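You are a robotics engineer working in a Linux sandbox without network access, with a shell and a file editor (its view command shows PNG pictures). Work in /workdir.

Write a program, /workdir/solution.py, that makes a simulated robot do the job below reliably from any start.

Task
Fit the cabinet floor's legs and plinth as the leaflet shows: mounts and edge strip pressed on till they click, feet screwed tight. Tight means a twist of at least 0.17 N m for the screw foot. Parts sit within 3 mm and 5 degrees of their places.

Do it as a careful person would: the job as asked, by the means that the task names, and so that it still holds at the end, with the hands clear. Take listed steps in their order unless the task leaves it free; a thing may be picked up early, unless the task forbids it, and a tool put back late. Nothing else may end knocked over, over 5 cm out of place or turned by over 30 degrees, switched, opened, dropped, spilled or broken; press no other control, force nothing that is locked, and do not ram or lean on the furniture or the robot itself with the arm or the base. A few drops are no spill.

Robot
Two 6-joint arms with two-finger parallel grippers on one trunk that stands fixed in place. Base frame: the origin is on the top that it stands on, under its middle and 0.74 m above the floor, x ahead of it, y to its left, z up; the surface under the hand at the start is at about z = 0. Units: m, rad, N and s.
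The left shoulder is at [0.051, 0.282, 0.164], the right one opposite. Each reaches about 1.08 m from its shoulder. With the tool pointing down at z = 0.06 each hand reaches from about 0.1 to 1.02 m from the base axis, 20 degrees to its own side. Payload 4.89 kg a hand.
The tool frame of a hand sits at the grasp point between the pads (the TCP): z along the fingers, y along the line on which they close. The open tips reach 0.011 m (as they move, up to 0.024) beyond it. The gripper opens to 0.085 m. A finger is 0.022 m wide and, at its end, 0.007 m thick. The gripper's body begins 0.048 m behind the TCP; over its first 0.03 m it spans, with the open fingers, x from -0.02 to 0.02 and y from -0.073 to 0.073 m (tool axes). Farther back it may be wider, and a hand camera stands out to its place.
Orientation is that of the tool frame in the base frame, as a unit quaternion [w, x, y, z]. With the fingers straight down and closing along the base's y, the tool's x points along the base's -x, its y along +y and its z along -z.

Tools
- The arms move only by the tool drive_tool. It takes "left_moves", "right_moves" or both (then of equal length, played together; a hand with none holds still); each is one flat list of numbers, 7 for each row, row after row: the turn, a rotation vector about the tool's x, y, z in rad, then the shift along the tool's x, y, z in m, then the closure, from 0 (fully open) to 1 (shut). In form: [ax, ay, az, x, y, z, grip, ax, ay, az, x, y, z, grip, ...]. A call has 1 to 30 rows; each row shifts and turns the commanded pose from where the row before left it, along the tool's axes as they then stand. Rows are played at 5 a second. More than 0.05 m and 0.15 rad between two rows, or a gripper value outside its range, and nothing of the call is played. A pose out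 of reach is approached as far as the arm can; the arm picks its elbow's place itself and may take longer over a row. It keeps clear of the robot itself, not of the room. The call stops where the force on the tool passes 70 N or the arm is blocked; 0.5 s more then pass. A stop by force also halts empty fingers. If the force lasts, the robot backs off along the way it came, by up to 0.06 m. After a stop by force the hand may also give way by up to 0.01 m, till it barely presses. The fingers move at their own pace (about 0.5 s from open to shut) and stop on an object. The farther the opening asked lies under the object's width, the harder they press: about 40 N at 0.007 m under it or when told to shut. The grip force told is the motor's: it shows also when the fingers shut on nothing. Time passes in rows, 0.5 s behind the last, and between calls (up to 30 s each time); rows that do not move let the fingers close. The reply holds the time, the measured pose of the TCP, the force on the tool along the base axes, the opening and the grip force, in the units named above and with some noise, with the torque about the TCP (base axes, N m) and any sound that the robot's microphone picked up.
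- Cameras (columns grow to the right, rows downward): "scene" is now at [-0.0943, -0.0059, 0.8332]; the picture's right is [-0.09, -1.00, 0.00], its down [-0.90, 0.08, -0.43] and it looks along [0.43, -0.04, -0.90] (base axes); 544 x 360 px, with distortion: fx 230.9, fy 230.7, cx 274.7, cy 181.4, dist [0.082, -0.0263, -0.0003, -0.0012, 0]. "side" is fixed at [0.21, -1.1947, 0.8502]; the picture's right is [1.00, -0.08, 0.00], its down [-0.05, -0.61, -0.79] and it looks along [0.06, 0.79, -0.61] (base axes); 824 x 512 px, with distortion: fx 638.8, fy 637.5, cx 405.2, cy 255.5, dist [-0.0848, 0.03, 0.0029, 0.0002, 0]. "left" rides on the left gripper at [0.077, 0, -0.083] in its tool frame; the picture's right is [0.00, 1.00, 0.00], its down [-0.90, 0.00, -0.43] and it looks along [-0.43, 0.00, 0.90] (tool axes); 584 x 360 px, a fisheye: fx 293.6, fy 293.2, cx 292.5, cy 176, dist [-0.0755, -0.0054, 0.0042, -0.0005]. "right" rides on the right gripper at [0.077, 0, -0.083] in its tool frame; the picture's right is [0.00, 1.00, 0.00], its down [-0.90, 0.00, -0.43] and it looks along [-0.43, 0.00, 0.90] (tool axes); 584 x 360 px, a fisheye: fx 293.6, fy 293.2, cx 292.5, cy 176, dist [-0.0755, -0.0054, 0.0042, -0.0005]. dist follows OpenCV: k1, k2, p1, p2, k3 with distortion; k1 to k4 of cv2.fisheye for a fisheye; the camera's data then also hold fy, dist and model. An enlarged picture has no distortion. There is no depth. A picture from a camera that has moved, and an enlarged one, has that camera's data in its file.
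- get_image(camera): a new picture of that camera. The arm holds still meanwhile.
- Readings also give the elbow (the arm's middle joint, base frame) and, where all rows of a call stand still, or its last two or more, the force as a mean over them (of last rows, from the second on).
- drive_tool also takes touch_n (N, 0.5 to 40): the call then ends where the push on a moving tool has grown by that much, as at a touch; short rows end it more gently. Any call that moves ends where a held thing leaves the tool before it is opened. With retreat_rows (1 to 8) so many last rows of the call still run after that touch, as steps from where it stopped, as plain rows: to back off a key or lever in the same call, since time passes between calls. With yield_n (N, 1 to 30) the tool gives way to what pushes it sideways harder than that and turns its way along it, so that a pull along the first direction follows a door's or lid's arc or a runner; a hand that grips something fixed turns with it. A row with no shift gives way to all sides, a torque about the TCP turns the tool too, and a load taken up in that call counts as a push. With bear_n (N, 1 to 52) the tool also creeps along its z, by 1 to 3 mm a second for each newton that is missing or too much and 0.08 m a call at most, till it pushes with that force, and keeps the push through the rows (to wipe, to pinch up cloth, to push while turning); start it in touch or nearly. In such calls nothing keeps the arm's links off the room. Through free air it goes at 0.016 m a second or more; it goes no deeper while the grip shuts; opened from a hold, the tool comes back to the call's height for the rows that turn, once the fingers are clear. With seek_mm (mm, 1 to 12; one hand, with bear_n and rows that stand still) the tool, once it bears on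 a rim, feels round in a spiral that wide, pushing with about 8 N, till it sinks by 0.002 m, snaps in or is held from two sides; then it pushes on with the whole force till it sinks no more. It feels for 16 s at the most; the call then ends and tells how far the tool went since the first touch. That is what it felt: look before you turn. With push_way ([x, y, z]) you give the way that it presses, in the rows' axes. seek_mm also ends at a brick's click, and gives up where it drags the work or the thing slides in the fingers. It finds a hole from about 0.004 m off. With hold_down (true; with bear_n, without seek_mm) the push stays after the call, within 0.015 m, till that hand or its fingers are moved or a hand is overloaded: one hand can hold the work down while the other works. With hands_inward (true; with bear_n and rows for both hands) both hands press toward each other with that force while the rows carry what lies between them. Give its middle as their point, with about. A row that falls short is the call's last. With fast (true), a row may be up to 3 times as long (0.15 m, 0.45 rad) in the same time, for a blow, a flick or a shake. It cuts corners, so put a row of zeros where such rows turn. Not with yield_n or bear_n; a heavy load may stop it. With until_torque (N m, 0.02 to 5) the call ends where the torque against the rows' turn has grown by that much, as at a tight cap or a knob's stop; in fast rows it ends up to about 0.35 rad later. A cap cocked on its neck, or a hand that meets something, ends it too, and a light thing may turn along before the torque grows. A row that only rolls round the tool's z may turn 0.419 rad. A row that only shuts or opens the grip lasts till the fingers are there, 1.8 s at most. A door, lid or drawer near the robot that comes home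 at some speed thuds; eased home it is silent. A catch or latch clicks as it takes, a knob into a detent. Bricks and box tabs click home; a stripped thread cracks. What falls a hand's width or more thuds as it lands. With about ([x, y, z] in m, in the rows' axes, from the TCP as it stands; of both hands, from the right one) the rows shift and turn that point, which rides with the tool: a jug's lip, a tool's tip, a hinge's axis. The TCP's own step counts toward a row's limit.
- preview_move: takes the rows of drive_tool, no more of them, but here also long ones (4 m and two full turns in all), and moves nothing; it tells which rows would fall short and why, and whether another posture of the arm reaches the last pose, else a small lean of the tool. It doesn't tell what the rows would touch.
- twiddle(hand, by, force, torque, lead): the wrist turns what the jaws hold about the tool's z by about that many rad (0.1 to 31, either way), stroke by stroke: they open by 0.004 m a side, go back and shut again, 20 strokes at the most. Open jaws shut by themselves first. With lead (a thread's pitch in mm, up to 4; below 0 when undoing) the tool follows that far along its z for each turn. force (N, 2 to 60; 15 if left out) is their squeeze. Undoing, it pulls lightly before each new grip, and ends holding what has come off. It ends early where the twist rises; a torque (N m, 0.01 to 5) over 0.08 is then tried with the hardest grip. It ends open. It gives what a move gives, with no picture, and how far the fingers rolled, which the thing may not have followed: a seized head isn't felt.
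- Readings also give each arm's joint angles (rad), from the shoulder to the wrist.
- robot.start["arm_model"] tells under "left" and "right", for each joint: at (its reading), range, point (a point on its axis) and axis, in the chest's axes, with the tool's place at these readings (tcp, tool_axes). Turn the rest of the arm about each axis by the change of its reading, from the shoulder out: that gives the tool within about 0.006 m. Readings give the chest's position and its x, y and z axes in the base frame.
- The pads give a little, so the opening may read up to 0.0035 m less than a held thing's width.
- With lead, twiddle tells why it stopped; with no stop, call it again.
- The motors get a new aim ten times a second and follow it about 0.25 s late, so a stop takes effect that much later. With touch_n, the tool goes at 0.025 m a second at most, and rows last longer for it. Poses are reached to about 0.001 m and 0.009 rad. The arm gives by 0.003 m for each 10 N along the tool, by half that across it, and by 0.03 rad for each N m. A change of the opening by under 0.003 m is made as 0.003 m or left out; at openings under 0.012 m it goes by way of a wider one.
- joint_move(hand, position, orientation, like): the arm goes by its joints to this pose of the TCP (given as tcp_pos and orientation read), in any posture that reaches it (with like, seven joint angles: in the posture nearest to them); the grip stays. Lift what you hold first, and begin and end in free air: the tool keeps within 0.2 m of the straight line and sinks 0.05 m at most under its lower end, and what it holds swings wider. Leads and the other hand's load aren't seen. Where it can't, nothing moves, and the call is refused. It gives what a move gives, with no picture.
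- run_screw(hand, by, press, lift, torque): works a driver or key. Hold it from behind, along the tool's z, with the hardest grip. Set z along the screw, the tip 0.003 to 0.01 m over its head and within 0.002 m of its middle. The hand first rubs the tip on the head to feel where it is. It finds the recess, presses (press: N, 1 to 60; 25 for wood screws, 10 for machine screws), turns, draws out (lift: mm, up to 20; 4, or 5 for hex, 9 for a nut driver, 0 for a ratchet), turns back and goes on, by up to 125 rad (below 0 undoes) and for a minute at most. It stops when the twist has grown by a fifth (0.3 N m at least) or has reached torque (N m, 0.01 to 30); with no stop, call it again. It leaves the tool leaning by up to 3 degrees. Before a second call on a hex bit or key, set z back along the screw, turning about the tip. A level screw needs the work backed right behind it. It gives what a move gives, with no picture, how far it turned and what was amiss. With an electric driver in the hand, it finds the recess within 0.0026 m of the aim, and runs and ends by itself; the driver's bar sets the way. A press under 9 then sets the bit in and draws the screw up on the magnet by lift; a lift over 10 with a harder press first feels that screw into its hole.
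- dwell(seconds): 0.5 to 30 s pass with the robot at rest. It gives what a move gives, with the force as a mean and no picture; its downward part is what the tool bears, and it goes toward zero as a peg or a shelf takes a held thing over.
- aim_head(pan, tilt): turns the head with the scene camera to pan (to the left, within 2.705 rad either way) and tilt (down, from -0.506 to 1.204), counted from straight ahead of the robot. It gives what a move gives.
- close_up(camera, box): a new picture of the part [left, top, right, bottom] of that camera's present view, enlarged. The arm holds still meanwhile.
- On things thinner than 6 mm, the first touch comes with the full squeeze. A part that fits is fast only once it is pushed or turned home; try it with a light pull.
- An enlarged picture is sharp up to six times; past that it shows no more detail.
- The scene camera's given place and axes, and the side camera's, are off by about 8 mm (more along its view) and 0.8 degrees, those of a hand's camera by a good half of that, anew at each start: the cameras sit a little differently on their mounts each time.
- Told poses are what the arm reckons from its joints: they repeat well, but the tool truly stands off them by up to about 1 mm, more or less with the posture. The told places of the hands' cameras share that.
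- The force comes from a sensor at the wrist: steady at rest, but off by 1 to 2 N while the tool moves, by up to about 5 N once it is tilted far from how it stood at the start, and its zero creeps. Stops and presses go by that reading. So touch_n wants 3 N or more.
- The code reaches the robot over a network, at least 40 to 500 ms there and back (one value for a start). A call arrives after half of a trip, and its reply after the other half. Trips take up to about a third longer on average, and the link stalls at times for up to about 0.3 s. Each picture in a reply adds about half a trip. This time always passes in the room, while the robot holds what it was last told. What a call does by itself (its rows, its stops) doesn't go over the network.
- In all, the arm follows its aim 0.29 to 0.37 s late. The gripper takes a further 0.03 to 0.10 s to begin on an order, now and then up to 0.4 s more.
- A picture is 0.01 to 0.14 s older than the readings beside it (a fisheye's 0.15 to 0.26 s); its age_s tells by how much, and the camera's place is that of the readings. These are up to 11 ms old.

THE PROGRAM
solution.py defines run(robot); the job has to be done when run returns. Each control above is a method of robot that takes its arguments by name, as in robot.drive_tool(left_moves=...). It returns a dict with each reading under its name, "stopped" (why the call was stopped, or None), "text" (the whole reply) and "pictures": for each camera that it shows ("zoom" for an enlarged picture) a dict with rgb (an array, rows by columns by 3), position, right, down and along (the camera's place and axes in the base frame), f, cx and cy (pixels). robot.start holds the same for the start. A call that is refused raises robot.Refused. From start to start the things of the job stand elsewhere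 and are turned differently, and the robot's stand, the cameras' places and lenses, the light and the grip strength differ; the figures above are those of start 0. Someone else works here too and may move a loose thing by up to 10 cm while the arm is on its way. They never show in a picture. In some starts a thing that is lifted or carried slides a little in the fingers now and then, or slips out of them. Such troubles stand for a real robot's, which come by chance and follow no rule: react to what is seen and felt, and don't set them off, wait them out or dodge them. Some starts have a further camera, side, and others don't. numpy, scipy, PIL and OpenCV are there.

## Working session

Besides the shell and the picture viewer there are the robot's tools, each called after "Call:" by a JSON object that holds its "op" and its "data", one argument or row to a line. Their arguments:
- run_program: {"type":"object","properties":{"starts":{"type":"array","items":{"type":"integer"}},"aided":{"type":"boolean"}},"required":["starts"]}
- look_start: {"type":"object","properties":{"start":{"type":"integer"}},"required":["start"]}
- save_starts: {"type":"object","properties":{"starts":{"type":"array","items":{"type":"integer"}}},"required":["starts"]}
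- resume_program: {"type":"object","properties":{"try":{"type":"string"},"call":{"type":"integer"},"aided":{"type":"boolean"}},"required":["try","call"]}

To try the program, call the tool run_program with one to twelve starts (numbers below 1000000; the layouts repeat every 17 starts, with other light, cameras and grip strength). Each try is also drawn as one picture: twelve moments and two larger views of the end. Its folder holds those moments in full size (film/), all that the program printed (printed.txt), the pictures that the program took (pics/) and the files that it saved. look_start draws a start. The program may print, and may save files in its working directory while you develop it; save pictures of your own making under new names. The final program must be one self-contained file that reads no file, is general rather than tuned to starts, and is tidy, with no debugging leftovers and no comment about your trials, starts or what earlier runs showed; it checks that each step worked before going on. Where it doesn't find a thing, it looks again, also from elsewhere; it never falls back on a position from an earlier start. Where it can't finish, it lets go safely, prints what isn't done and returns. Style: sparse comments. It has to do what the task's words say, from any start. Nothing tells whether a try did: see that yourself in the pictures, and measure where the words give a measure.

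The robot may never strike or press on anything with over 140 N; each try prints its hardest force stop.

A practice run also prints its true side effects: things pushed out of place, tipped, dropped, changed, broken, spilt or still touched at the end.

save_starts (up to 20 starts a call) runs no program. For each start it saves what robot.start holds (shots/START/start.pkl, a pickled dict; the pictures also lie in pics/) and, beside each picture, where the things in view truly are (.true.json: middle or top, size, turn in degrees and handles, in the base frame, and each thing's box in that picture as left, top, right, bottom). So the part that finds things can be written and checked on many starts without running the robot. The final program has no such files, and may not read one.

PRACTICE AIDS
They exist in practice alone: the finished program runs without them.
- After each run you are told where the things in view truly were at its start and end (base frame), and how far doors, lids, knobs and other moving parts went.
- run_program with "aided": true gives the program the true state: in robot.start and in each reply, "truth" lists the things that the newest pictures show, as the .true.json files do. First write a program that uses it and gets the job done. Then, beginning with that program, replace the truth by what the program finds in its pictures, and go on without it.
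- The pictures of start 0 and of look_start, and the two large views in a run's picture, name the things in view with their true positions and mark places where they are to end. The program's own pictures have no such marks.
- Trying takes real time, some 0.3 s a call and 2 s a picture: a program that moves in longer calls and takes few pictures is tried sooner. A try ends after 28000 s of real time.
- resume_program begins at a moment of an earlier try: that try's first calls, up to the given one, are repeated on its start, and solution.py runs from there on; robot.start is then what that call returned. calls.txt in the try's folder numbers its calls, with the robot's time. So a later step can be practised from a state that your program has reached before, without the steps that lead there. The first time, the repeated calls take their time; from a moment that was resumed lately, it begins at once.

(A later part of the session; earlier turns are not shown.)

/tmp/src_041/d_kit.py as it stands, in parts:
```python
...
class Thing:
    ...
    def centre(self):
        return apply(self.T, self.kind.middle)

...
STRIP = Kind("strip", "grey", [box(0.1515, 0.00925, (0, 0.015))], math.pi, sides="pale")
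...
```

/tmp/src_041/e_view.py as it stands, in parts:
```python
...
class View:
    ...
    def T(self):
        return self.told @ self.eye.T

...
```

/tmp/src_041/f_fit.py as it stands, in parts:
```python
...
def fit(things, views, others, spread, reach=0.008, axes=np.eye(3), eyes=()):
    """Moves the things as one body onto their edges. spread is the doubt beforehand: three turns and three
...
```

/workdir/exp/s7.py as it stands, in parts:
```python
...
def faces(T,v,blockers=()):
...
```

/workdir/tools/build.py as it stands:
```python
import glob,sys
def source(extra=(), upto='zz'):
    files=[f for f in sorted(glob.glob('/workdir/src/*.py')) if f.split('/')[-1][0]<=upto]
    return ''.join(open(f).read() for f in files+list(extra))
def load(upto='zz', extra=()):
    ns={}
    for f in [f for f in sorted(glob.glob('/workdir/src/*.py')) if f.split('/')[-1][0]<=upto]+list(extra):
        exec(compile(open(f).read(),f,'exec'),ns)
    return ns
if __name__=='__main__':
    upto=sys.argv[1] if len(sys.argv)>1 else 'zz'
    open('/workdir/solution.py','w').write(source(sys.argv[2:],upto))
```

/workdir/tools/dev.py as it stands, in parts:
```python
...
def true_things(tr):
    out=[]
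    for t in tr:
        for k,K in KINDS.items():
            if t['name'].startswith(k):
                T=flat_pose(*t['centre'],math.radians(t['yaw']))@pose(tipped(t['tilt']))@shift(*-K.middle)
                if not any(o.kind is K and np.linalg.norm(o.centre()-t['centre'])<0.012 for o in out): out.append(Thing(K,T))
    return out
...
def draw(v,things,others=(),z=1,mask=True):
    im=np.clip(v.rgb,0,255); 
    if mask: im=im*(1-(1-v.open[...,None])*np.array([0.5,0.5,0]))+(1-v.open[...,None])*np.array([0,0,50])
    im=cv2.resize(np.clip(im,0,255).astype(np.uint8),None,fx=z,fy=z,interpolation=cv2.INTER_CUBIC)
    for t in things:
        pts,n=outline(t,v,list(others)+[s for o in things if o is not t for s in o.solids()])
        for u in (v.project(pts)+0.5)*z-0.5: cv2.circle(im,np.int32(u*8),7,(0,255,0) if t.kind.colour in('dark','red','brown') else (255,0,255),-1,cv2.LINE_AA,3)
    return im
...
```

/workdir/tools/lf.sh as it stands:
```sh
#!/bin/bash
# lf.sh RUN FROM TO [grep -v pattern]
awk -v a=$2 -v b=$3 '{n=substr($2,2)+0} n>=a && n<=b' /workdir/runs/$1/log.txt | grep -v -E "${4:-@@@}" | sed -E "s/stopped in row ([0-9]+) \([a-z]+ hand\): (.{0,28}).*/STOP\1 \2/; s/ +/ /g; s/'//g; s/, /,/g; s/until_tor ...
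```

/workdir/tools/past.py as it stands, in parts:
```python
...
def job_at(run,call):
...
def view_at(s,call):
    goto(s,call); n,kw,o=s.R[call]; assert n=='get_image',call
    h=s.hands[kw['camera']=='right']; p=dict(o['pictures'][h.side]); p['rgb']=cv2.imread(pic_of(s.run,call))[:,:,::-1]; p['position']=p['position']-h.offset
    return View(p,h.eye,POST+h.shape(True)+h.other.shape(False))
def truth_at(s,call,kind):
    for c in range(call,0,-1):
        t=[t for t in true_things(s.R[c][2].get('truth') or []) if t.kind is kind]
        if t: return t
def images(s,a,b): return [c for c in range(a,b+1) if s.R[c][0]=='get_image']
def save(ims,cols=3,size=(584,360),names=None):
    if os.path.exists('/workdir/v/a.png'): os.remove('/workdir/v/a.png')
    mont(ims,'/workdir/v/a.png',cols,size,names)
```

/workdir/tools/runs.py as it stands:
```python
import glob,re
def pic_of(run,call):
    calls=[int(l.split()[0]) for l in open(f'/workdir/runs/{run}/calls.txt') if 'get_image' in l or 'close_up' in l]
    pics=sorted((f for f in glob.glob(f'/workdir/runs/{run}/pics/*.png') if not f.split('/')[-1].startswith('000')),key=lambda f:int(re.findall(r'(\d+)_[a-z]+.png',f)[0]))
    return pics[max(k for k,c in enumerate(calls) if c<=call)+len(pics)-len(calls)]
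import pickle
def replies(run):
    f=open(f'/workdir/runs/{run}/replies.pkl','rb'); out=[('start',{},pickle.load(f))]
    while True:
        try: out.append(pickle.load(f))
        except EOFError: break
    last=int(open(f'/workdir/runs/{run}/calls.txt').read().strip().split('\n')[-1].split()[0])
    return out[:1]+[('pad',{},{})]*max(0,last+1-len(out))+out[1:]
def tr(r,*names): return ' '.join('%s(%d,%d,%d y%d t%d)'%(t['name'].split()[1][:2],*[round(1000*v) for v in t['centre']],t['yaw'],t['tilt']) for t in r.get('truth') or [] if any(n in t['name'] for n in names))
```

```bash
cd /workdir && tools/lf.sh 041_start52 500 560 | cut -c1-170 | head -50; cat > exp/s8.py <<'E'
import sys; sys.path[:0]=['/workdir/tools','/workdir/exp']
from s7 import *
s=job_at('041_start52',520); cs=images(s,515,len(s.R)-1); ims=[]
for c in cs:
    v=view_at(s,c); t=truth_at(s,c,STRIP)[0]
    print(c,t.centre(),t.T[:3,2].round(2))
    fit([t],[v],[],np.array([0.001,0.001,0.05,0.002,0.002,0.0003]),0.004)
    for l in faces(t.T,v): print('   ',l)
    ims.append(cv2.imread(pic_of(s.run,c))[:,:,::-1])
save(ims[:9],3,(584,360),[str(c) for c in cs])
E
OMP_NUM_THREADS=1 python exp/s8.py
```

```text
 1022 #501 l {touch_n: 5} 12 p (207.4,-258.6,108.2) F [0.1,-0.6,1.2] T [0.12,-0.16,0.0] gap 0.0119 
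 1022 #501 lower (-0.6) 
 1022 #501 slide_on True h (-0.6) 
 1025 #504 follow_panel True err (0.4,-0.2,-0.6) yaw -0.4 tilt 0.2/0 at (229.4,-170.2,20.4) -13.4 
 1025 #504 fill ======== board True loose 0 
 1027 #506 look (208.4,-257.9,67.8) True 
 1031 #508 look (208.4,-257.9,67.8) True 
 1031 #508 follow_panel True err (0.3,-0.5,-0.8) yaw -0.4 tilt 0.2/0 at (229.3,-170.4,20.2) -13.4 
 1031 #508 track_plinth 0.90 err (0.4,-0.4,0.1) yaw -0.4 tilt 6.6/7 off (-1.1,0.9,-0.2) lean 6.7 
 1031 #508 next_move left strip (488.1,-268.9,7.6) cost 1.6 w18 lean 0,7 FINAL to (205.6,-264.4,93.9) 
 1034 #510 inspect err (0.4,-1.0,-1.0) yaw -0.4 tilt 0.1/0 
 1039 #512 l {touch_n: 6} 13 p (488.4,-268.8,28.0) F [-0.1,-0.7,0.5] T [0.1,-0.06,-0.01] gap 0.0324 
 1042 #514 take True gap 18.9 
 1044 #515 l {} 15 p (418.7,-282.4,149.5) F [0.1,-0.8,0.7] T [0.13,-0.01,-0.02] gap 0.0105 HEARD thud STOP4 the held thing left the tool
 1044 #515 seat SETBACK the left arm was held up (STOP4 the held thing left the tool
 1046 #517 look (400.0,-280.0,20.0) True 
 1046 #517 search strip True 
 1046 #517 next_move left strip (486.7,-277.7,7.6) cost 1.7 w18 lean 0,7 FINAL to (205.6,-264.4,93.9) 
 1050 #519 inspect err (-0.5,-5.9,-9.9) yaw 0.1 tilt 4.0/90 
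 1050 #519 take False gap 32.4 
 1050 #519 next_move left strip (483.5,-286.9,-0.9) cost 5.4 w18 lean 24,20 detour to (440.0,-320.0,0.0) 
 1053 #521 inspect err (-3.6,-22.7,-19.1) yaw 0.1 tilt 2.5/90 
 1053 #521 take False gap 32.4 
 1053 #521 next_move NONE 
 1055 #523 look (480.4,-303.7,-10.1) True 
 1059 #525 look (480.4,-303.7,-10.1) True 
 1059 #525 review err (0.5,-0.9,-0.6) yaw 0.1 tilt 0.5/90 
 1059 #525 next_move left strip (484.5,-281.9,8.4) cost 1.5 w18 lean 0,7 FINAL to (205.6,-264.4,93.9) 
 1062 #527 inspect err (1.8,6.9,-10.6) yaw 0.1 tilt 4.0/90 
 1062 #527 take False gap 32.4 
 1062 #527 next_move left strip (485.8,-274.1,-1.6) cost 5.4 w18 lean 4,0 detour to (440.0,-320.0,0.0) 
 1065 #529 inspect err (3.6,17.3,-23.7) yaw 0.1 tilt 1.5/90 
 1065 #529 take False gap 32.4 
 1065 #529 next_move NONE 
 1068 #531 look (487.6,-263.7,-14.7) True 
 1070 #533 look (487.6,-263.7,-14.7) True 
 1070 #533 review err (1.3,3.0,-0.7) yaw 0.2 tilt 0.4/90 
 1070 #533 next_move left strip (485.3,-278.0,8.3) cost 1.6 w18 lean 0,7 FINAL to (205.6,-264.4,93.9) 
 1073 #535 inspect err (1.7,9.4,-11.3) yaw 0.1 tilt 3.6/90 
 1073 #535 take False gap 32.4 
 1073 #535 next_move left strip (485.7,-271.6,-2.3) cost 6.4 w18 lean 24,20 detour to (440.0,-320.0,0.0) 
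 1076 #537 inspect err (4.1,22.0,-18.0) yaw 0.1 tilt 2.2/90 
 1076 #537 take False gap 32.4 
 1076 #537 next_move NONE 
 1078 #539 look (488.1,-259.0,-9.0) True 
 1082 #541 look (488.1,-259.0,-9.0) True 
 1082 #541 review err (0.9,-1.2,-1.5) yaw 0.0 tilt 0.3/90 
 1082 #541 fill ======== strip False loose 0 [5.9s]
 1090 #543 finish loose 0 
 1090 #543 cpu 78.125726855
517 [ 0.484 -0.281  0.009] [-0.98  0.19  0.  ]
519 [ 0.484 -0.281  0.009] [-0.98  0.19  0.  ]
      s+ nz+1 f0.82 l  0.31  0.32  0.34  0.35  0.34 a -0.11 -0.11 -0.11 -0.11 -0.11 b -0.15 -0.15 -0.15 -0.15 -0.15
521 [ 0.484 -0.281  0.009] [-0.98  0.19  0.  ]
      s+ nz+1 f0.78 l  0.27  0.27  0.29  0.29  0.30 a -0.11 -0.11 -0.11 -0.11 -0.11 b -0.15 -0.15 -0.15 -0.15 -0.15
523 [ 0.484 -0.281  0.009] [-0.98  0.19  0.  ]
      s+ nz+1 f0.89 l  0.18  0.28  0.34  0.34  0.35 a -0.08 -0.11 -0.11 -0.11 -0.11 b -0.11 -0.15 -0.16 -0.16 -0.16
525 [ 0.484 -0.281  0.009] [-0.98  0.19  0.  ]
    back nz-0 f0.41 l -0.51 -0.72 -0.79 -0.77 -0.29 a -0.03 -0.07 -0.08 -0.07 -0.08 b -0.05 -0.09 -0.10 -0.08 -0.11
      s+ nz+1 f0.84 l  0.30  0.34  0.37  0.37  0.35 a -0.10 -0.11 -0.12 -0.12 -0.12 b -0.14 -0.16 -0.16 -0.16 -0.16
527 [ 0.484 -0.281  0.009] [-0.98  0.19  0.  ]
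      s+ nz+1 f0.82 l  0.36  0.36  0.38  0.38  0.36 a -0.11 -0.11 -0.11 -0.11 -0.11 b -0.15 -0.15 -0.15 -0.15 -0.16
529 [ 0.484 -0.281  0.009] [-0.98  0.19  0.  ]
      s+ nz+1 f0.94 l  0.42  0.44  0.44  0.43  0.42 a -0.11 -0.11 -0.11 -0.11 -0.11 b -0.16 -0.16 -0.16 -0.16 -0.16
531 [ 0.484 -0.281  0.009] [-0.98  0.19  0.  ]
      s+ nz+1 f0.96 l  0.29  0.31  0.34  0.34  0.30 a -0.11 -0.11 -0.12 -0.11 -0.10 b -0.15 -0.15 -0.16 -0.16 -0.15
533 [ 0.484 -0.281  0.009] [-0.98  0.19  0.  ]
    back nz+0 f0.50 l -0.41 -0.58 -0.64 -0.68 -0.23 a -0.03 -0.07 -0.07 -0.06 -0.08 b -0.04 -0.09 -0.10 -0.07 -0.10
      s+ nz+1 f0.79 l  0.35  0.38  0.43  0.43  0.41 a -0.11 -0.14 -0.16 -0.16 -0.15 b -0.14 -0.17 -0.18 -0.18 -0.18
535 [ 0.484 -0.281  0.009] [-0.98  0.19  0.  ]
      s+ nz+1 f0.83 l  0.35  0.35  0.36  0.37  0.37 a -0.11 -0.11 -0.11 -0.11 -0.11 b -0.15 -0.15 -0.15 -0.15 -0.15
537 [ 0.484 -0.281  0.009] [-0.98  0.19  0.  ]
      s+ nz+1 f0.78 l  0.35  0.37  0.37  0.37  0.36 a -0.11 -0.12 -0.12 -0.12 -0.11 b -0.16 -0.16 -0.16 -0.16 -0.16
539 [ 0.484 -0.281  0.009] [-0.98  0.19  0.  ]
      s+ nz+1 f0.90 l  0.29  0.30  0.36  0.37  0.35 a -0.10 -0.11 -0.11 -0.11 -0.11 b -0.14 -0.15 -0.16 -0.16 -0.16
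541 [ 0.484 -0.281  0.009] [-0.98  0.19  0.  ]
    back nz-0 f0.37 l -0.44 -0.59 -0.66 -0.66 -0.25 a -0.03 -0.07 -0.08 -0.07 -0.09 b -0.05 -0.09 -0.10 -0.08 -0.11
      s+ nz+1 f0.83 l  0.28  0.32  0.36  0.36  0.33 a -0.10 -0.11 -0.12 -0.12 -0.11 b -0.14 -0.15 -0.16 -0.16 -0.16
```

View /workdir/v/a.png

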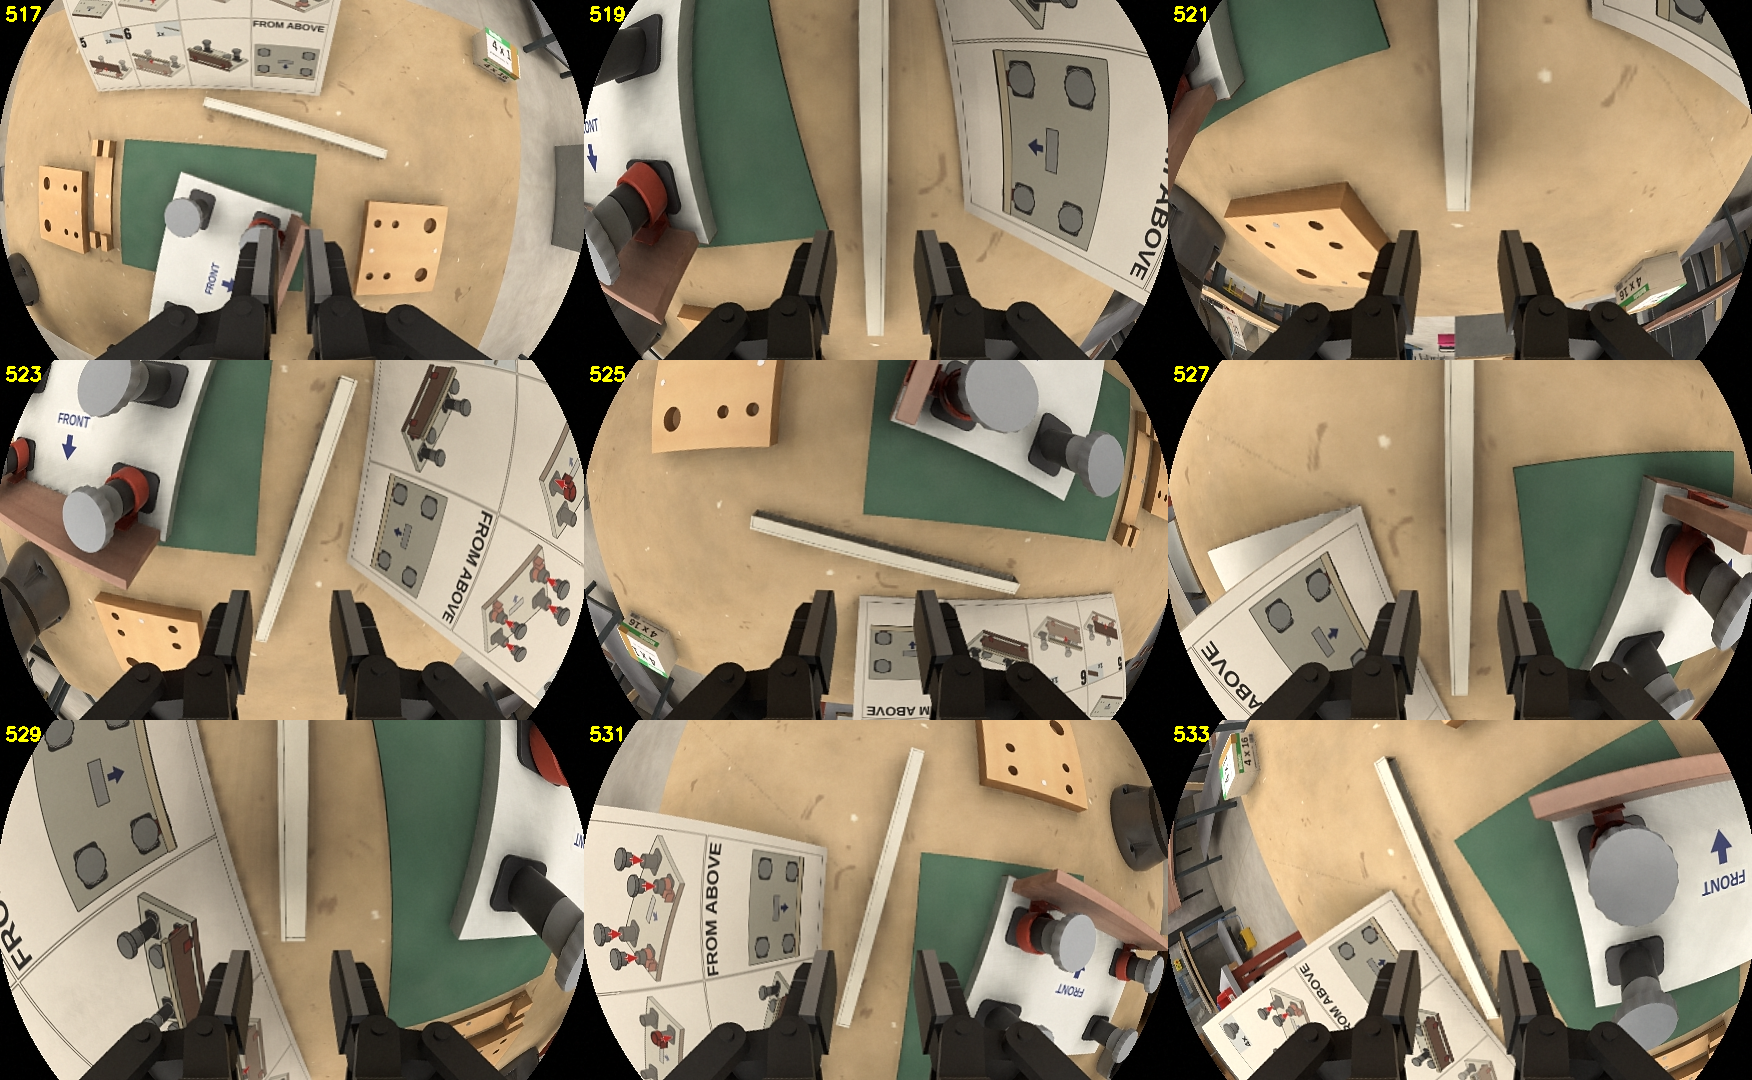

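```bash
cd /workdir && for f in runs/0{28,31,36,37,38,39,40,41}_*/log.txt; do grep -H -B12 "left the tool\|slipped out" $f | grep -E "next_move|SETBACK|left the tool" | tail -3 | cut -c1-190; done 2>/dev/null; echo; cat runs/0{36,41}_*/log.txt | grep -o "take True gap [0-9.]*" | awk '{printf "%.1f\n",$4}' | sort -n | uniq -c | awk '{printf "%s:%s ",$2,$1}'; echo; grep -h "gap" runs/04{3,4}_start44/log.txt | grep take
```

```text
runs/036_start15/log.txt-  640 #296 next_move left foot (344.5,-323.9,27.2) cost 1.1 w51 lean 0,0 FINAL to (437.0,193.2,54.9) 
runs/036_start15/log.txt:  656 #302      l {} 7 p (344.3,-325.1,137.0) F [0.1, 0.2, -0.3] T [-0.03, 0.06, 0.0] gap 0.0416 q5 0.358  stopped in row 6 (left hand): the held thing left the tool
runs/036_start15/log.txt:  656 #302 take SETBACK the left arm was held up (stopped in row 6 (left hand): the held thing left the tool; the commanded pose is now the measured one)
runs/036_start16/log.txt- 1202 #496 next_move right strip (275.0,-157.2,8.3) cost 6.6 w18 lean 50,50 detour to (300.0,-220.0,0.0) 
runs/036_start16/log.txt: 1224 #504      r {} 7 p (140.7,-151.0,109.5) F [1.3, 0.7, -2.2] T [-0.02, -0.13, 0.06] gap 0.0109 q5 -1.682  stopped in row 7 (right hand): the held thing left the 
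runs/036_start16/log.txt: 1224 #504 take SETBACK the right arm was held up (stopped in row 7 (right hand): the held thing left the tool; the commanded pose is now the measured one)
runs/036_start27/log.txt-  668 #480 next_move right foot (423.8,-598.5,28.3) cost 1.0 w51 lean 0,0 FINAL to (381.4,-48.0,57.2) 
runs/036_start27/log.txt:  681 #486      r {} 6 p (424.1,-598.2,136.8) F [0.2, 0.4, 0.3] T [-0.05, 0.07, -0.02] gap 0.0439 q5 0.518  stopped in row 6 (right hand): the held thing left the to
runs/036_start27/log.txt:  681 #486 take SETBACK the right arm was held up (stopped in row 6 (right hand): the held thing left the tool; the commanded pose is now the measured one)
runs/036_start3/log.txt-  224 #107 next_move left mount (172.0,176.7,19.9) cost 3.3 w34 lean 41,22 detour to (451.1,174.8,11.1) 
runs/036_start3/log.txt:  241 #114      l {} 11 p (455.8,175.0,123.9) F [0.4, -0.4, 0.6] T [-0.01, 0.05, 0.0] gap 0.0239 q5 0.904  stopped in row 11 (left hand): the held thing left the tool
runs/037_start40/log.txt-  292 #173 next_move left mount (368.0,-283.6,25.2) cost 4.3 w34 lean 26,54 detour to (430.3,220.0,11.1) 
runs/037_start40/log.txt:  316 #181      l {} 26 p (427.9,222.6,118.0) F [-0.3, 2.3, -1.8] T [-0.18, 0.18, 0.25] gap 0.0257 q5 0.035  stopped in row 26 (left hand): the held thing left the t
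runs/037_start41/log.txt-  402 #210 next_move right clip (545.6,217.5,13.8) cost 1.8 w44 lean 0,0 FINAL to (404.0,-41.8,26.9) 
runs/037_start41/log.txt:  419 #217      r {} 7 p (533.5,223.4,105.3) F [0.2, 0.4, -0.3] T [-0.06, 0.03, 0.01] gap 0.0352 q5 1.407  stopped in row 7 (right hand): the held thing left the too
runs/037_start41/log.txt:  419 #217 take SETBACK the right arm was held up (stopped in row 7 (right hand): the held thing left the tool; the commanded pose is now the measured one)
runs/041_start52/log.txt- 1031 #508 next_move left strip (488.1,-268.9,7.6) cost 1.6 w18 lean 0,7 FINAL to (205.6,-264.4,93.9) 
runs/041_start52/log.txt: 1044 #515      l {} 15 p (418.7,-282.4,149.5) F [0.1, -0.8, 0.7] T [0.13, -0.01, -0.02] gap 0.0105 q5 -1.11 HEARD thud stopped in row 4 (left hand): the held thing 
runs/041_start52/log.txt: 1044 #515 seat SETBACK the left arm was held up (stopped in row 4 (left hand): the held thing left the tool; the commanded pose is now the measured one)
runs/041_start54/log.txt-  999 #504 next_move left board (340.0,61.8,46.5) cost 1.1 w12 lean 0,0 FINAL to (238.0,-148.1,28.3) 
runs/041_start54/log.txt: 1010 #510      l {} 7 p (339.4,60.7,151.7) F [-1.0, -0.5, 0.5] T [0.04, -0.14, -0.03] gap 0.0032 q5 0.607  stopped in row 5 (left hand): the held thing left the too
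runs/041_start54/log.txt: 1010 #510 take SETBACK the left arm was held up (stopped in row 5 (left hand): the held thing left the tool; the commanded pose is now the measured one)
runs/041_start55/log.txt-  376 #201 next_move right mount (577.8,-641.7,27.6) cost 1.5 w34 lean 17,15 FINAL to (181.7,-36.3,22.5) 
runs/041_start55/log.txt:  389 #207      r {} 6 p (579.7,-639.9,119.1) F [0.1, -0.5, -0.9] T [0.08, 0.07, -0.04] gap 0.0255 q5 2.087  stopped in row 6 (right hand): the held thing left the t
runs/041_start55/log.txt:  389 #207 take SETBACK the right arm was held up (stopped in row 6 (right hand): the held thing left the tool; the commanded pose is now the measured one)

9.7:1 11.9:5 12.0:13 12.1:2 12.2:2 18.2:2 18.3:5 18.4:5 18.5:6 18.7:2 18.8:1 18.9:2 19.2:1 19.7:1 32.8:1 33.1:14 33.2:6 33.3:5 33.4:1 33.5:5 33.6:13 33.7:3 33.8:11 33.9:19 34.0:52 34.1:26 43.2:5 43.3:2 43.5:1 43.9:14 44.0:17 44.1:6 44.2:1 50.7:4 50.8:9 50.9:2 51.1:1 51.2:19 51.3:10 51.5:17 51.6:16 51.7:11 51.9:1 52.0:2 52.1:1 58.0:4 58.1:5 58.4:1 70.3:1 70.4:1 72.1:1 
  937 #471 take True gap 18.3 
  998 #505 take True gap 14.8 
 1064 #541 take True gap 18.3 
```

```bash
cd /workdir && tools/lf.sh 041_start54 196 235 | cut -c1-170; echo; tools/lf.sh 041_start49 196 216 | cut -c1-170; echo; tools/lf.sh 041_start49 508 526 | cut -c1-170
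```

```text
 392 #197 r {touch_n: 5} 4 p (281.1,-254.6,60.2) F [2.3,0.4,0.0] T [-0.07,0.05,0.08] gap 0.034 
 392 #197 lower (6.8) 
 394 #198 r {bear_n: 10} 5 p (281.1,-254.5,53.3) F [-1.0,-2.2,12.6] T [0.11,0.01,0.01] gap 0.034 
 396 #199 r {bear_n: 32} 8 p (281.3,-254.8,51.6) F [-6.5,-3.0,32.4] T [0.12,0.1,0.06] gap 0.034 HEARD snap 
 398 #200 click_in True h (-1.9) 
 401 #203 follow_panel True err (0.4,1.1,0.8) yaw 0.1 tilt 0.3/0 at (329.5,-148.9,21.8) -89.9 
 401 #203 fill ======== mount True loose 0 [4.0s]
 401 #203 next_move left clip (301.0,325.3,13.3) cost 1.8 w44 lean 0,0 FINAL to (277.3,-44.0,27.0) 
 405 #205 inspect err (-0.2,1.2,-1.2) yaw 0.5 tilt 0.1/0 
 408 #207 l {touch_n: 6} 13 p (310.0,315.0,66.7) F [0.5,-0.6,1.7] T [0.06,0.08,-0.03] gap 0.0575 STOP5 the force on the tool change
 408 #207 take SETBACK the fingers met something on the way to a clip
 410 #208 next_move right clip (300.8,325.2,13.8) cost 1.8 w44 lean 0,0 FINAL to (277.3,-44.0,27.0) 
 416 #211 inspect err (0.2,1.2,-0.7) yaw 0.2 tilt 0.1/0 
 420 #213 r {touch_n: 6} 13 p (310.1,315.1,67.2) F [0.0,-0.4,0.0] T [-0.01,0.05,0.0] gap 0.058 STOP5 the force on the tool change
 420 #213 take SETBACK the fingers met something on the way to a clip
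 421 #214 next_move right clip (301.2,325.2,14.3) cost 1.7 w44 lean 0,0 FINAL to (277.3,-44.0,27.0) 
 423 #216 inspect err (0.2,2.5,2.3) yaw -0.6 tilt 2.8/0 
 427 #218 r {touch_n: 6} 13 p (313.4,316.3,66.1) F [-0.1,0.4,-0.5] T [-0.08,0.02,0.0] gap 0.058 STOP6 the force on the tool change
 427 #218 take SETBACK the fingers met something on the way to a clip
 428 #219 next_move right clip (301.2,326.5,17.3) cost 1.7 w44 lean 3,0 FINAL to (277.3,-44.0,27.0) 
 438 #224 look (301.2,326.5,17.3) True 
 438 #224 review err (0.1,1.0,-1.0) yaw -0.1 tilt 0.3/0 
 438 #224 inspect err (0.1,1.0,-1.0) yaw -0.1 tilt 0.3/0 
 447 #227 r {touch_n: 6} 13 p (309.6,314.5,24.5) F [-0.3,0.6,-1.3] T [-0.09,-0.02,0.01] gap 0.058 
 450 #229 take True gap 43.9 
 453 #231 follow_panel True err (0.1,1.3,0.2) yaw 0.1 tilt 0.4/0 at (329.2,-148.8,21.2) -89.9 
 456 #232 r {touch_n: 6} 7 p (277.6,-44.5,123.1) F [0.0,0.7,-0.7] T [-0.12,0.04,0.04] gap 0.0439 
 460 #233 watch from (7.9,224.0,-85.3) in tool 
 460 #235 follow_panel True err (-0.1,1.0,-0.4) yaw 0.1 tilt 0.4/0 at (329.0,-149.1,20.6) -89.9 
 460 #235 check_hold 0.63 err (0.3,1.0,-0.9) yaw 0.3 tilt 1.6/1 hold (0.6,-0.5,25.3) 

 465 #196 watch from (11.6,225.0,-77.6) in tool 
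 465 #198 follow_panel True err (0.1,0.3,0.9) yaw 0.4 tilt 0.2/0 at (332.1,141.3,21.9) 0.4 
 465 #198 check_hold 0.71 err (-0.9,0.8,0.3) yaw 0.9 tilt 1.3/1 hold (0.4,0.4,25.7) 
 468 #201 follow_panel True err (0.1,0.4,0.9) yaw 0.4 tilt 0.2/0 at (332.1,141.4,21.9) 0.4 
 468 #201 check_hold 0.74 err (-0.9,0.9,0.4) yaw -0.2 tilt 1.2/1 hold (0.3,-0.1,26.2) 
 476 #203 l {touch_n: 5} 18 p (438.7,90.2,52.5) F [0.1,0.5,0.6] T [-0.09,0.0,0.0] gap 0.0439 STOP18 the force on the tool change
 476 #203 lower (0.2) 
 476 #203 slide_on True h (0.2) 
 480 #206 follow_panel True err (-0.1,0.5,1.1) yaw 0.5 tilt 0.2/0 at (331.9,141.5,22.1) 0.5 
 480 #206 fill ======== clip True loose 0 
 480 #206 next_move left clip (302.8,626.7,14.2) cost 4.3 w71 lean 30,30 detour to (606.4,480.0,0.0) 
 492 #208 take SETBACK the left arm found no free way
 492 #208 next_move left clip (302.8,626.7,14.2) cost 4.6 w71 lean 30,30 detour to (511.7,-206.8,0.0) 
 501 #210 inspect err (-1.2,-0.6,-2.0) yaw -0.7 tilt 4.8/0 
 506 #212 l {touch_n: 6} 13 p (305.7,622.7,22.0) F [0.4,-0.9,0.7] T [0.03,0.04,-0.07] gap 0.0847 
 511 #214 take True gap 72.1 

 1183 #511 look (332.8,47.3,67.4) True 
 1186 #513 look (332.8,47.3,67.4) True 
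 1186 #513 follow_panel False err (-0.5,0.4,0.3) yaw 0.4 tilt 0.3/0 at (332.6,141.4,21.3) 0.4 
 1189 #515 look (332.6,141.4,61.3) True 
 1192 #517 look (332.6,141.4,61.3) True 
 1192 #517 follow_panel True err (-0.7,1.1,-1.4) yaw 0.4 tilt 0.4/0 at (332.3,142.1,19.6) 0.4 
 1192 #517 track SETBACK the panel was not where it had been
 1192 #517 track_plinth SETBACK the panel was not where it had been
 1192 #517 seat SETBACK the panel was not where it had been
 1201 #520 check_hold 0.90 err (-5.3,0.4,-0.5) yaw 0.5 tilt 1.7/2 hold (-1.3,-0.4,26.7) 
 1207 #522 l {touch_n: 4} 13 p (498.8,-321.0,26.4) F [-0.1,0.1,0.1] T [-0.04,-0.21,0.01] gap 0.0184 STOP13 the force on the tool change
 1210 #525 inspect err (-0.6,0.1,-0.3) yaw -0.4 tilt 0.1/0 
 1210 #525 next_move left strip (504.4,-320.9,7.7) cost 1.7 w18 lean 0,6 FINAL to (332.7,45.0,92.5) 
```

```bash
cd /workdir && cat > exp/s9.py <<'E'
import sys; sys.path[:0]=['/workdir/tools','/workdir/exp']
from past import *
s=job_at('041_start54',205); ims=[]
cs=images(s,204,225)
for c in cs:
    v=view_at(s,c); ims.append(draw(v,[t for t in s.things if np.linalg.norm(t.centre()-(0.3,0.32,0))<0.2],mask=False))
    print(c,[(t.kind.name,(1000*t.centre()).round()) for t in true_things(s.R[c][2]['truth']) if np.linalg.norm(t.centre()-(0.3,0.32,0))<0.15])
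print([(t.kind.name,(1000*t.centre()).round()) for t in s.things if np.linalg.norm(t.centre()-(0.3,0.32,0))<0.2])
save(ims[:6],3,(584,360),[str(c) for c in cs])
E
OMP_NUM_THREADS=1 python exp/s9.py; grep -E " survey " runs/041_start54/log.txt
```

```text
205 [('clip', array([301., 324.,  15.])), ('foot', array([359., 334.,  20.]))]
211 [('clip', array([301., 324.,  15.])), ('foot', array([360., 335.,  20.]))]
216 [('clip', array([301., 324.,  15.])), ('foot', array([360., 335.,  20.]))]
221 [('clip', array([301., 324.,  15.])), ('foot', array([363., 337.,  20.]))]
224 [('clip', array([301., 324.,  15.])), ('foot', array([363., 337.,  20.]))]
[('block', array([300., 184.,  12.])), ('clip', array([301., 325.,  13.])), ('foot', array([420., 329.,  27.])), ('foot', array([157., 273.,  28.]))]
   75 #37 survey pa89(329.8,-148.9,11.2) bo78(340,61.8,46.5) le94(636,-84,133.3) bl95(299.5,184.4,12.1) bl94(300.3,-481.6,12) mo90(509.4,217.7,19.7) mo84(504.9,-413.1,18.5) mo84(204.6,-391.9,17.2) mo83(171.4,177.2,20.6) st78(340,-357.7,6.8) cl79(465.3,-543.2,12.1) cl74(301,325.3,13.3) fo91(310.9,-656.7,26.6) fo90(420.3,328.6,27.1) fo83(157.1,272.6,27.9) fo74(192.3,-503.9,27.9) ca64(733,-691.3,30) [28.6s]
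```

View /workdir/v/a.png

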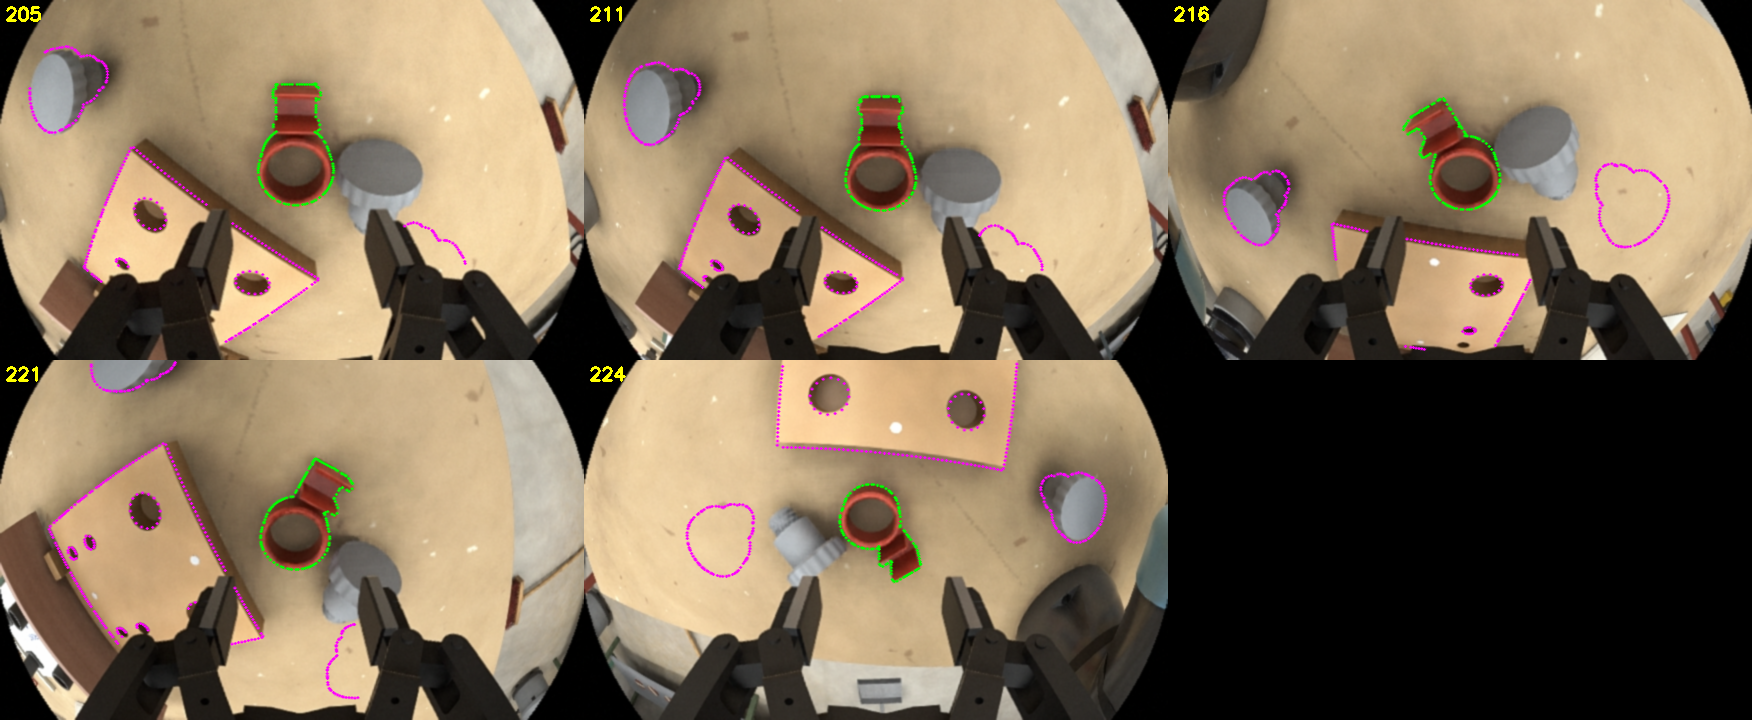

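```bash
cd /workdir && python - <<'E'
import sys; sys.path[:0]=['/workdir/tools']
from runs import *
import numpy as np
R=replies('041_start54'); last=None
for c,(n,kw,o) in enumerate(R[:230]):
    for t in o.get('truth') or []:
        if 'foot' in t['name'] and np.linalg.norm(np.array(t['centre'][:2])-(0.39,0.33))<0.08:
            k=(tuple(np.round(t['centre'],3)),t['tilt'])
            if k!=last: print(c,o.get('time'),k)
            last=k; seen=c
E
grep -E "next_move|SETBACK|fill|watch" runs/041_start54/log.txt | head -24 | cut -c1-150
```

```text
0 0.0 ((np.float64(0.421), np.float64(0.327), np.float64(0.028)), 0)
44 116.1 ((np.float64(0.402), np.float64(0.372), np.float64(0.031)), 103)
45 117.9 ((np.float64(0.359), np.float64(0.334), np.float64(0.02)), 73)
207 408.0 ((np.float64(0.36), np.float64(0.335), np.float64(0.019)), 73)
208 409.5 ((np.float64(0.36), np.float64(0.335), np.float64(0.02)), 73)
213 419.6 ((np.float64(0.36), np.float64(0.335), np.float64(0.019)), 73)
214 421.1 ((np.float64(0.36), np.float64(0.335), np.float64(0.02)), 73)
218 426.6 ((np.float64(0.363), np.float64(0.337), np.float64(0.02)), 73)
227 447.2 ((np.float64(0.368), np.float64(0.339), np.float64(0.02)), 73)
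   75 #37 next_move left mount (509.4,217.7,19.7) cost 3.5 w34 lean 57,38 FINAL to (381.6,-43.8,20.4) 
  116 #44 seat SETBACK the left arm was held up (stopped in row 5 (left hand): the held thing left the tool; the commanded pose is now the measured on
  125 #48 next_move right mount (504.9,-413.1,18.5) cost 3.7 w34 lean 10,53 detour to (540.0,-650.3,11.1) [2.4s]
  152 #61 next_move right mount (540.9,-640.3,27.3) cost 1.5 w34 lean 17,15 FINAL to (381.6,-43.8,20.4) 
  179 #72 watch from (134.2,188.4,-52.7) in tool 
  194 #86 fill ======== mount True loose 0 [9.7s]
  194 #86 next_move right mount (204.6,-391.9,17.2) cost 4.5 w58 lean 42,23 detour to (591.1,-414.8,11.1) 
  218 #99 next_move right mount (600.4,-419.4,27.7) cost 1.4 w34 lean 17,15 FINAL to (278.1,-43.8,20.5) 
  243 #110 watch from (-118.6,193.8,-63.2) in tool 
  262 #126 fill ======== mount True loose 0 [3.5s]
  262 #126 next_move left mount (171.4,177.2,20.6) cost 3.2 w34 lean 20,43 detour to (488.9,185.2,11.1) [2.4s]
  291 #140 next_move right mount (480.1,180.8,27.3) cost 1.4 w34 lean 17,15 FINAL to (382.4,-254.1,19.8) 
  315 #151 watch from (134.1,188.9,-51.0) in tool 
  331 #165 fill ======== mount True loose 0 [4.3s]
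  331 #165 next_move right mount (434.7,316.4,20.4) cost 3.6 w34 lean 20,43 detour to (608.9,-425.2,11.1) 
  366 #180 next_move right mount (599.7,-420.3,27.5) cost 1.5 w34 lean 17,15 FINAL to (278.1,-254.4,20.8) 
  387 #190 watch from (98.3,201.6,-75.7) in tool 
  401 #203 fill ======== mount True loose 0 [4.0s]
  401 #203 next_move left clip (301.0,325.3,13.3) cost 1.8 w44 lean 0,0 FINAL to (277.3,-44.0,27.0) 
  408 #207 take SETBACK the fingers met something on the way to a clip
  410 #208 next_move right clip (300.8,325.2,13.8) cost 1.8 w44 lean 0,0 FINAL to (277.3,-44.0,27.0) 
  420 #213 take SETBACK the fingers met something on the way to a clip
  421 #214 next_move right clip (301.2,325.2,14.3) cost 1.7 w44 lean 0,0 FINAL to (277.3,-44.0,27.0) 
  427 #218 take SETBACK the fingers met something on the way to a clip
```

```bash
cd /workdir && tools/lf.sh 041_start49 478 512 | cut -c1-170;  tools/lf.sh 041_start49 526 570 | cut -c1-170 | grep -v " look "
```

```text
 1111 #480 follow_panel True err (-1.1,1.0,0.5) yaw 0.4 tilt 0.1/0 at (331.9,142.0,21.5) 0.4 
 1111 #480 fill ======== board True loose 0 
 1114 #482 look (332.5,51.7,68.7) True 
 1121 #485 look (332.5,51.7,68.7) True 
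 1121 #485 follow_panel True err (-0.8,1.0,-0.3) yaw 0.4 tilt 0.3/0 at (332.2,141.9,20.7) 0.4 
 1121 #485 track_plinth 0.97 err (-0.5,-0.1,-0.0) yaw 0.3 tilt 6.2/6 off (-0.4,0.4,-0.4) lean 6.0 
 1121 #485 next_move left strip (155.7,-148.2,6.3) cost 2.0 w18 lean 0,6 FINAL to (332.4,44.9,93.8) 
 1125 #487 inspect err (-1.8,-4.9,-1.5) yaw -0.5 tilt 0.5/0 
 1130 #489 l {touch_n: 6} 13 p (156.1,-153.3,26.8) F [-0.2,0.0,-0.2] T [-0.02,-0.02,0.01] gap 0.0323 
 1134 #491 take True gap 18.4 
 1138 #493 follow_panel True err (-0.8,1.0,-0.1) yaw 0.3 tilt 0.3/0 at (332.2,142.0,20.9) 0.3 
 1141 #494 l {touch_n: 6} 7 p (331.5,40.8,158.2) F [0.0,0.3,-1.1] T [-0.05,0.01,0.0] gap 0.0184 
 1144 #495 watch from (-9.9,-286.4,-134.4) in tool 
 1144 #497 follow_panel True err (-0.5,1.3,-0.0) yaw 0.4 tilt 0.4/0 at (332.4,142.2,21.0) 0.4 
 1144 #497 check_hold 0.89 err (-4.8,0.4,0.3) yaw -0.0 tilt 6.1/6 hold (-0.6,-0.6,26.7) 
 1147 #500 follow_panel True err (-0.5,0.4,0.3) yaw 0.4 tilt 0.3/0 at (332.6,141.4,21.3) 0.4 
 1147 #500 check_hold 0.86 err (-4.7,0.0,0.1) yaw 0.4 tilt 6.3/6 hold (-0.7,-0.3,26.9) 
 1152 #502 l {touch_n: 5} 4 p (332.8,40.7,130.7) F [0.3,-0.3,1.6] T [0.02,0.37,0.02] gap 0.0184 
 1152 #502 lower (9.7) 
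 1154 #503 l {bear_n: 10,yield_n: 2} 5 p (332.8,40.2,125.8) F [-0.8,0.5,7.5] T [0.04,0.25,0.0] gap 0.0184 
 1156 #504 l {bear_n: 10,yield_n: 2} 5 p (332.8,40.4,125.7) F [-0.6,-0.5,10.1] T [0.03,0.27,0.0] gap 0.0184 
 1173 #505 l {bear_n: 12,seek_mm: 4} 5 p (332.5,41.5,125.5) F [-1.2,-1.2,7.2] T [0.05,-0.21,0.18] gap 0.0184 
 1175 #506 l {bear_n: 10,yield_n: 2} 5 p (332.7,41.4,125.5) F [0.6,-1.0,9.2] T [0.03,-0.14,0.15] gap 0.0184 
 1175 #506 cap False h (4.5) 
 1183 #511 look (332.8,47.3,67.4) True 
 1213 #527 inspect err (-0.1,0.2,-0.3) yaw -0.4 tilt 0.1/0 
 1218 #529 l {touch_n: 6} 13 p (505.0,-320.6,28.6) F [-0.1,0.1,-0.5] T [-0.02,-0.01,0.0] gap 0.0326 
 1222 #531 take True gap 18.4 
 1228 #533 follow_panel True err (-0.8,1.2,-0.4) yaw 0.3 tilt 0.6/0 at (332.2,142.1,20.6) 0.3 
 1231 #534 l {touch_n: 6} 7 p (332.6,41.0,159.1) F [0.5,0.0,-0.9] T [-0.01,0.08,0.0] gap 0.0184 
 1234 #535 watch from (8.5,287.3,-133.7) in tool 
 1234 #537 follow_panel True err (-0.7,1.1,-0.2) yaw 0.3 tilt 0.5/0 at (332.3,142.0,20.8) 0.3 
 1234 #537 check_hold 0.86 err (0.8,0.3,-0.0) yaw -0.1 tilt 6.6/6 hold (0.0,-0.2,28.9) 
 1237 #540 follow_panel True err (-0.5,0.6,0.4) yaw 0.4 tilt 0.4/0 at (332.5,141.5,21.4) 0.4 
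 1237 #540 check_hold 0.91 err (0.6,-0.2,-0.5) yaw 0.4 tilt 6.0/6 hold (-0.0,-0.3,28.9) 
 1240 #543 follow_panel True err (-0.5,0.4,0.3) yaw 0.4 tilt 0.4/0 at (332.5,141.3,21.3) 0.4 
 1240 #543 check_hold 0.91 err (0.7,0.0,-0.9) yaw 0.4 tilt 6.7/6 hold (-0.0,-0.5,29.1) 
 1245 #545 l {touch_n: 5} 4 p (332.1,41.8,132.0) F [0.1,-0.5,-0.6] T [0.02,0.06,0.03] gap 0.0184 
 1245 #545 lower (8.8) 
 1247 #546 l {bear_n: 10,yield_n: 2} 5 p (332.8,41.5,122.9) F [-2.1,1.2,9.3] T [0.25,-0.09,0.01] gap 0.0187 
 1249 #547 l {bear_n: 32,yield_n: 2} 8 p (333.1,44.8,117.4) F [-0.9,-6.2,25.6] T [-0.02,0.04,0.07] gap 0.0184 HEARD snap 
 1252 #548 l {bear_n: 2,yield_n: 2} 8 p (332.7,45.0,117.8) F [-0.1,-1.2,2.4] T [0.04,0.01,0.03] gap 0.0184 
 1252 #548 cap True h (-0.0) 
 1273 #559 straighten F [-2.1 6.8 6.8] h (0.7,-1.1,67.4) 
 1278 #562 follow_panel True err (-0.9,1.0,0.1) yaw 0.3 tilt 0.4/0 at (332.1,141.9,21.1) 0.3 
 1278 #562 fill ======== strip True loose 0 [5.2s]
 1284 #566 follow_panel True err (-0.9,1.2,-0.8) yaw 0.4 tilt 0.1/0 at (332.1,142.2,20.2) 0.4 
 1284 #566 track_plinth 0.91 err (-0.6,-0.5,-0.7) yaw 0.3 tilt 6.5/7 off (0.6,-0.1,-0.7) lean 6.4 
 1295 #569 l {touch_n: 6} 13 p (333.5,41.2,117.5) F [0.0,0.1,-0.6] T [-0.02,0.02,-0.01] gap 0.0326 
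```

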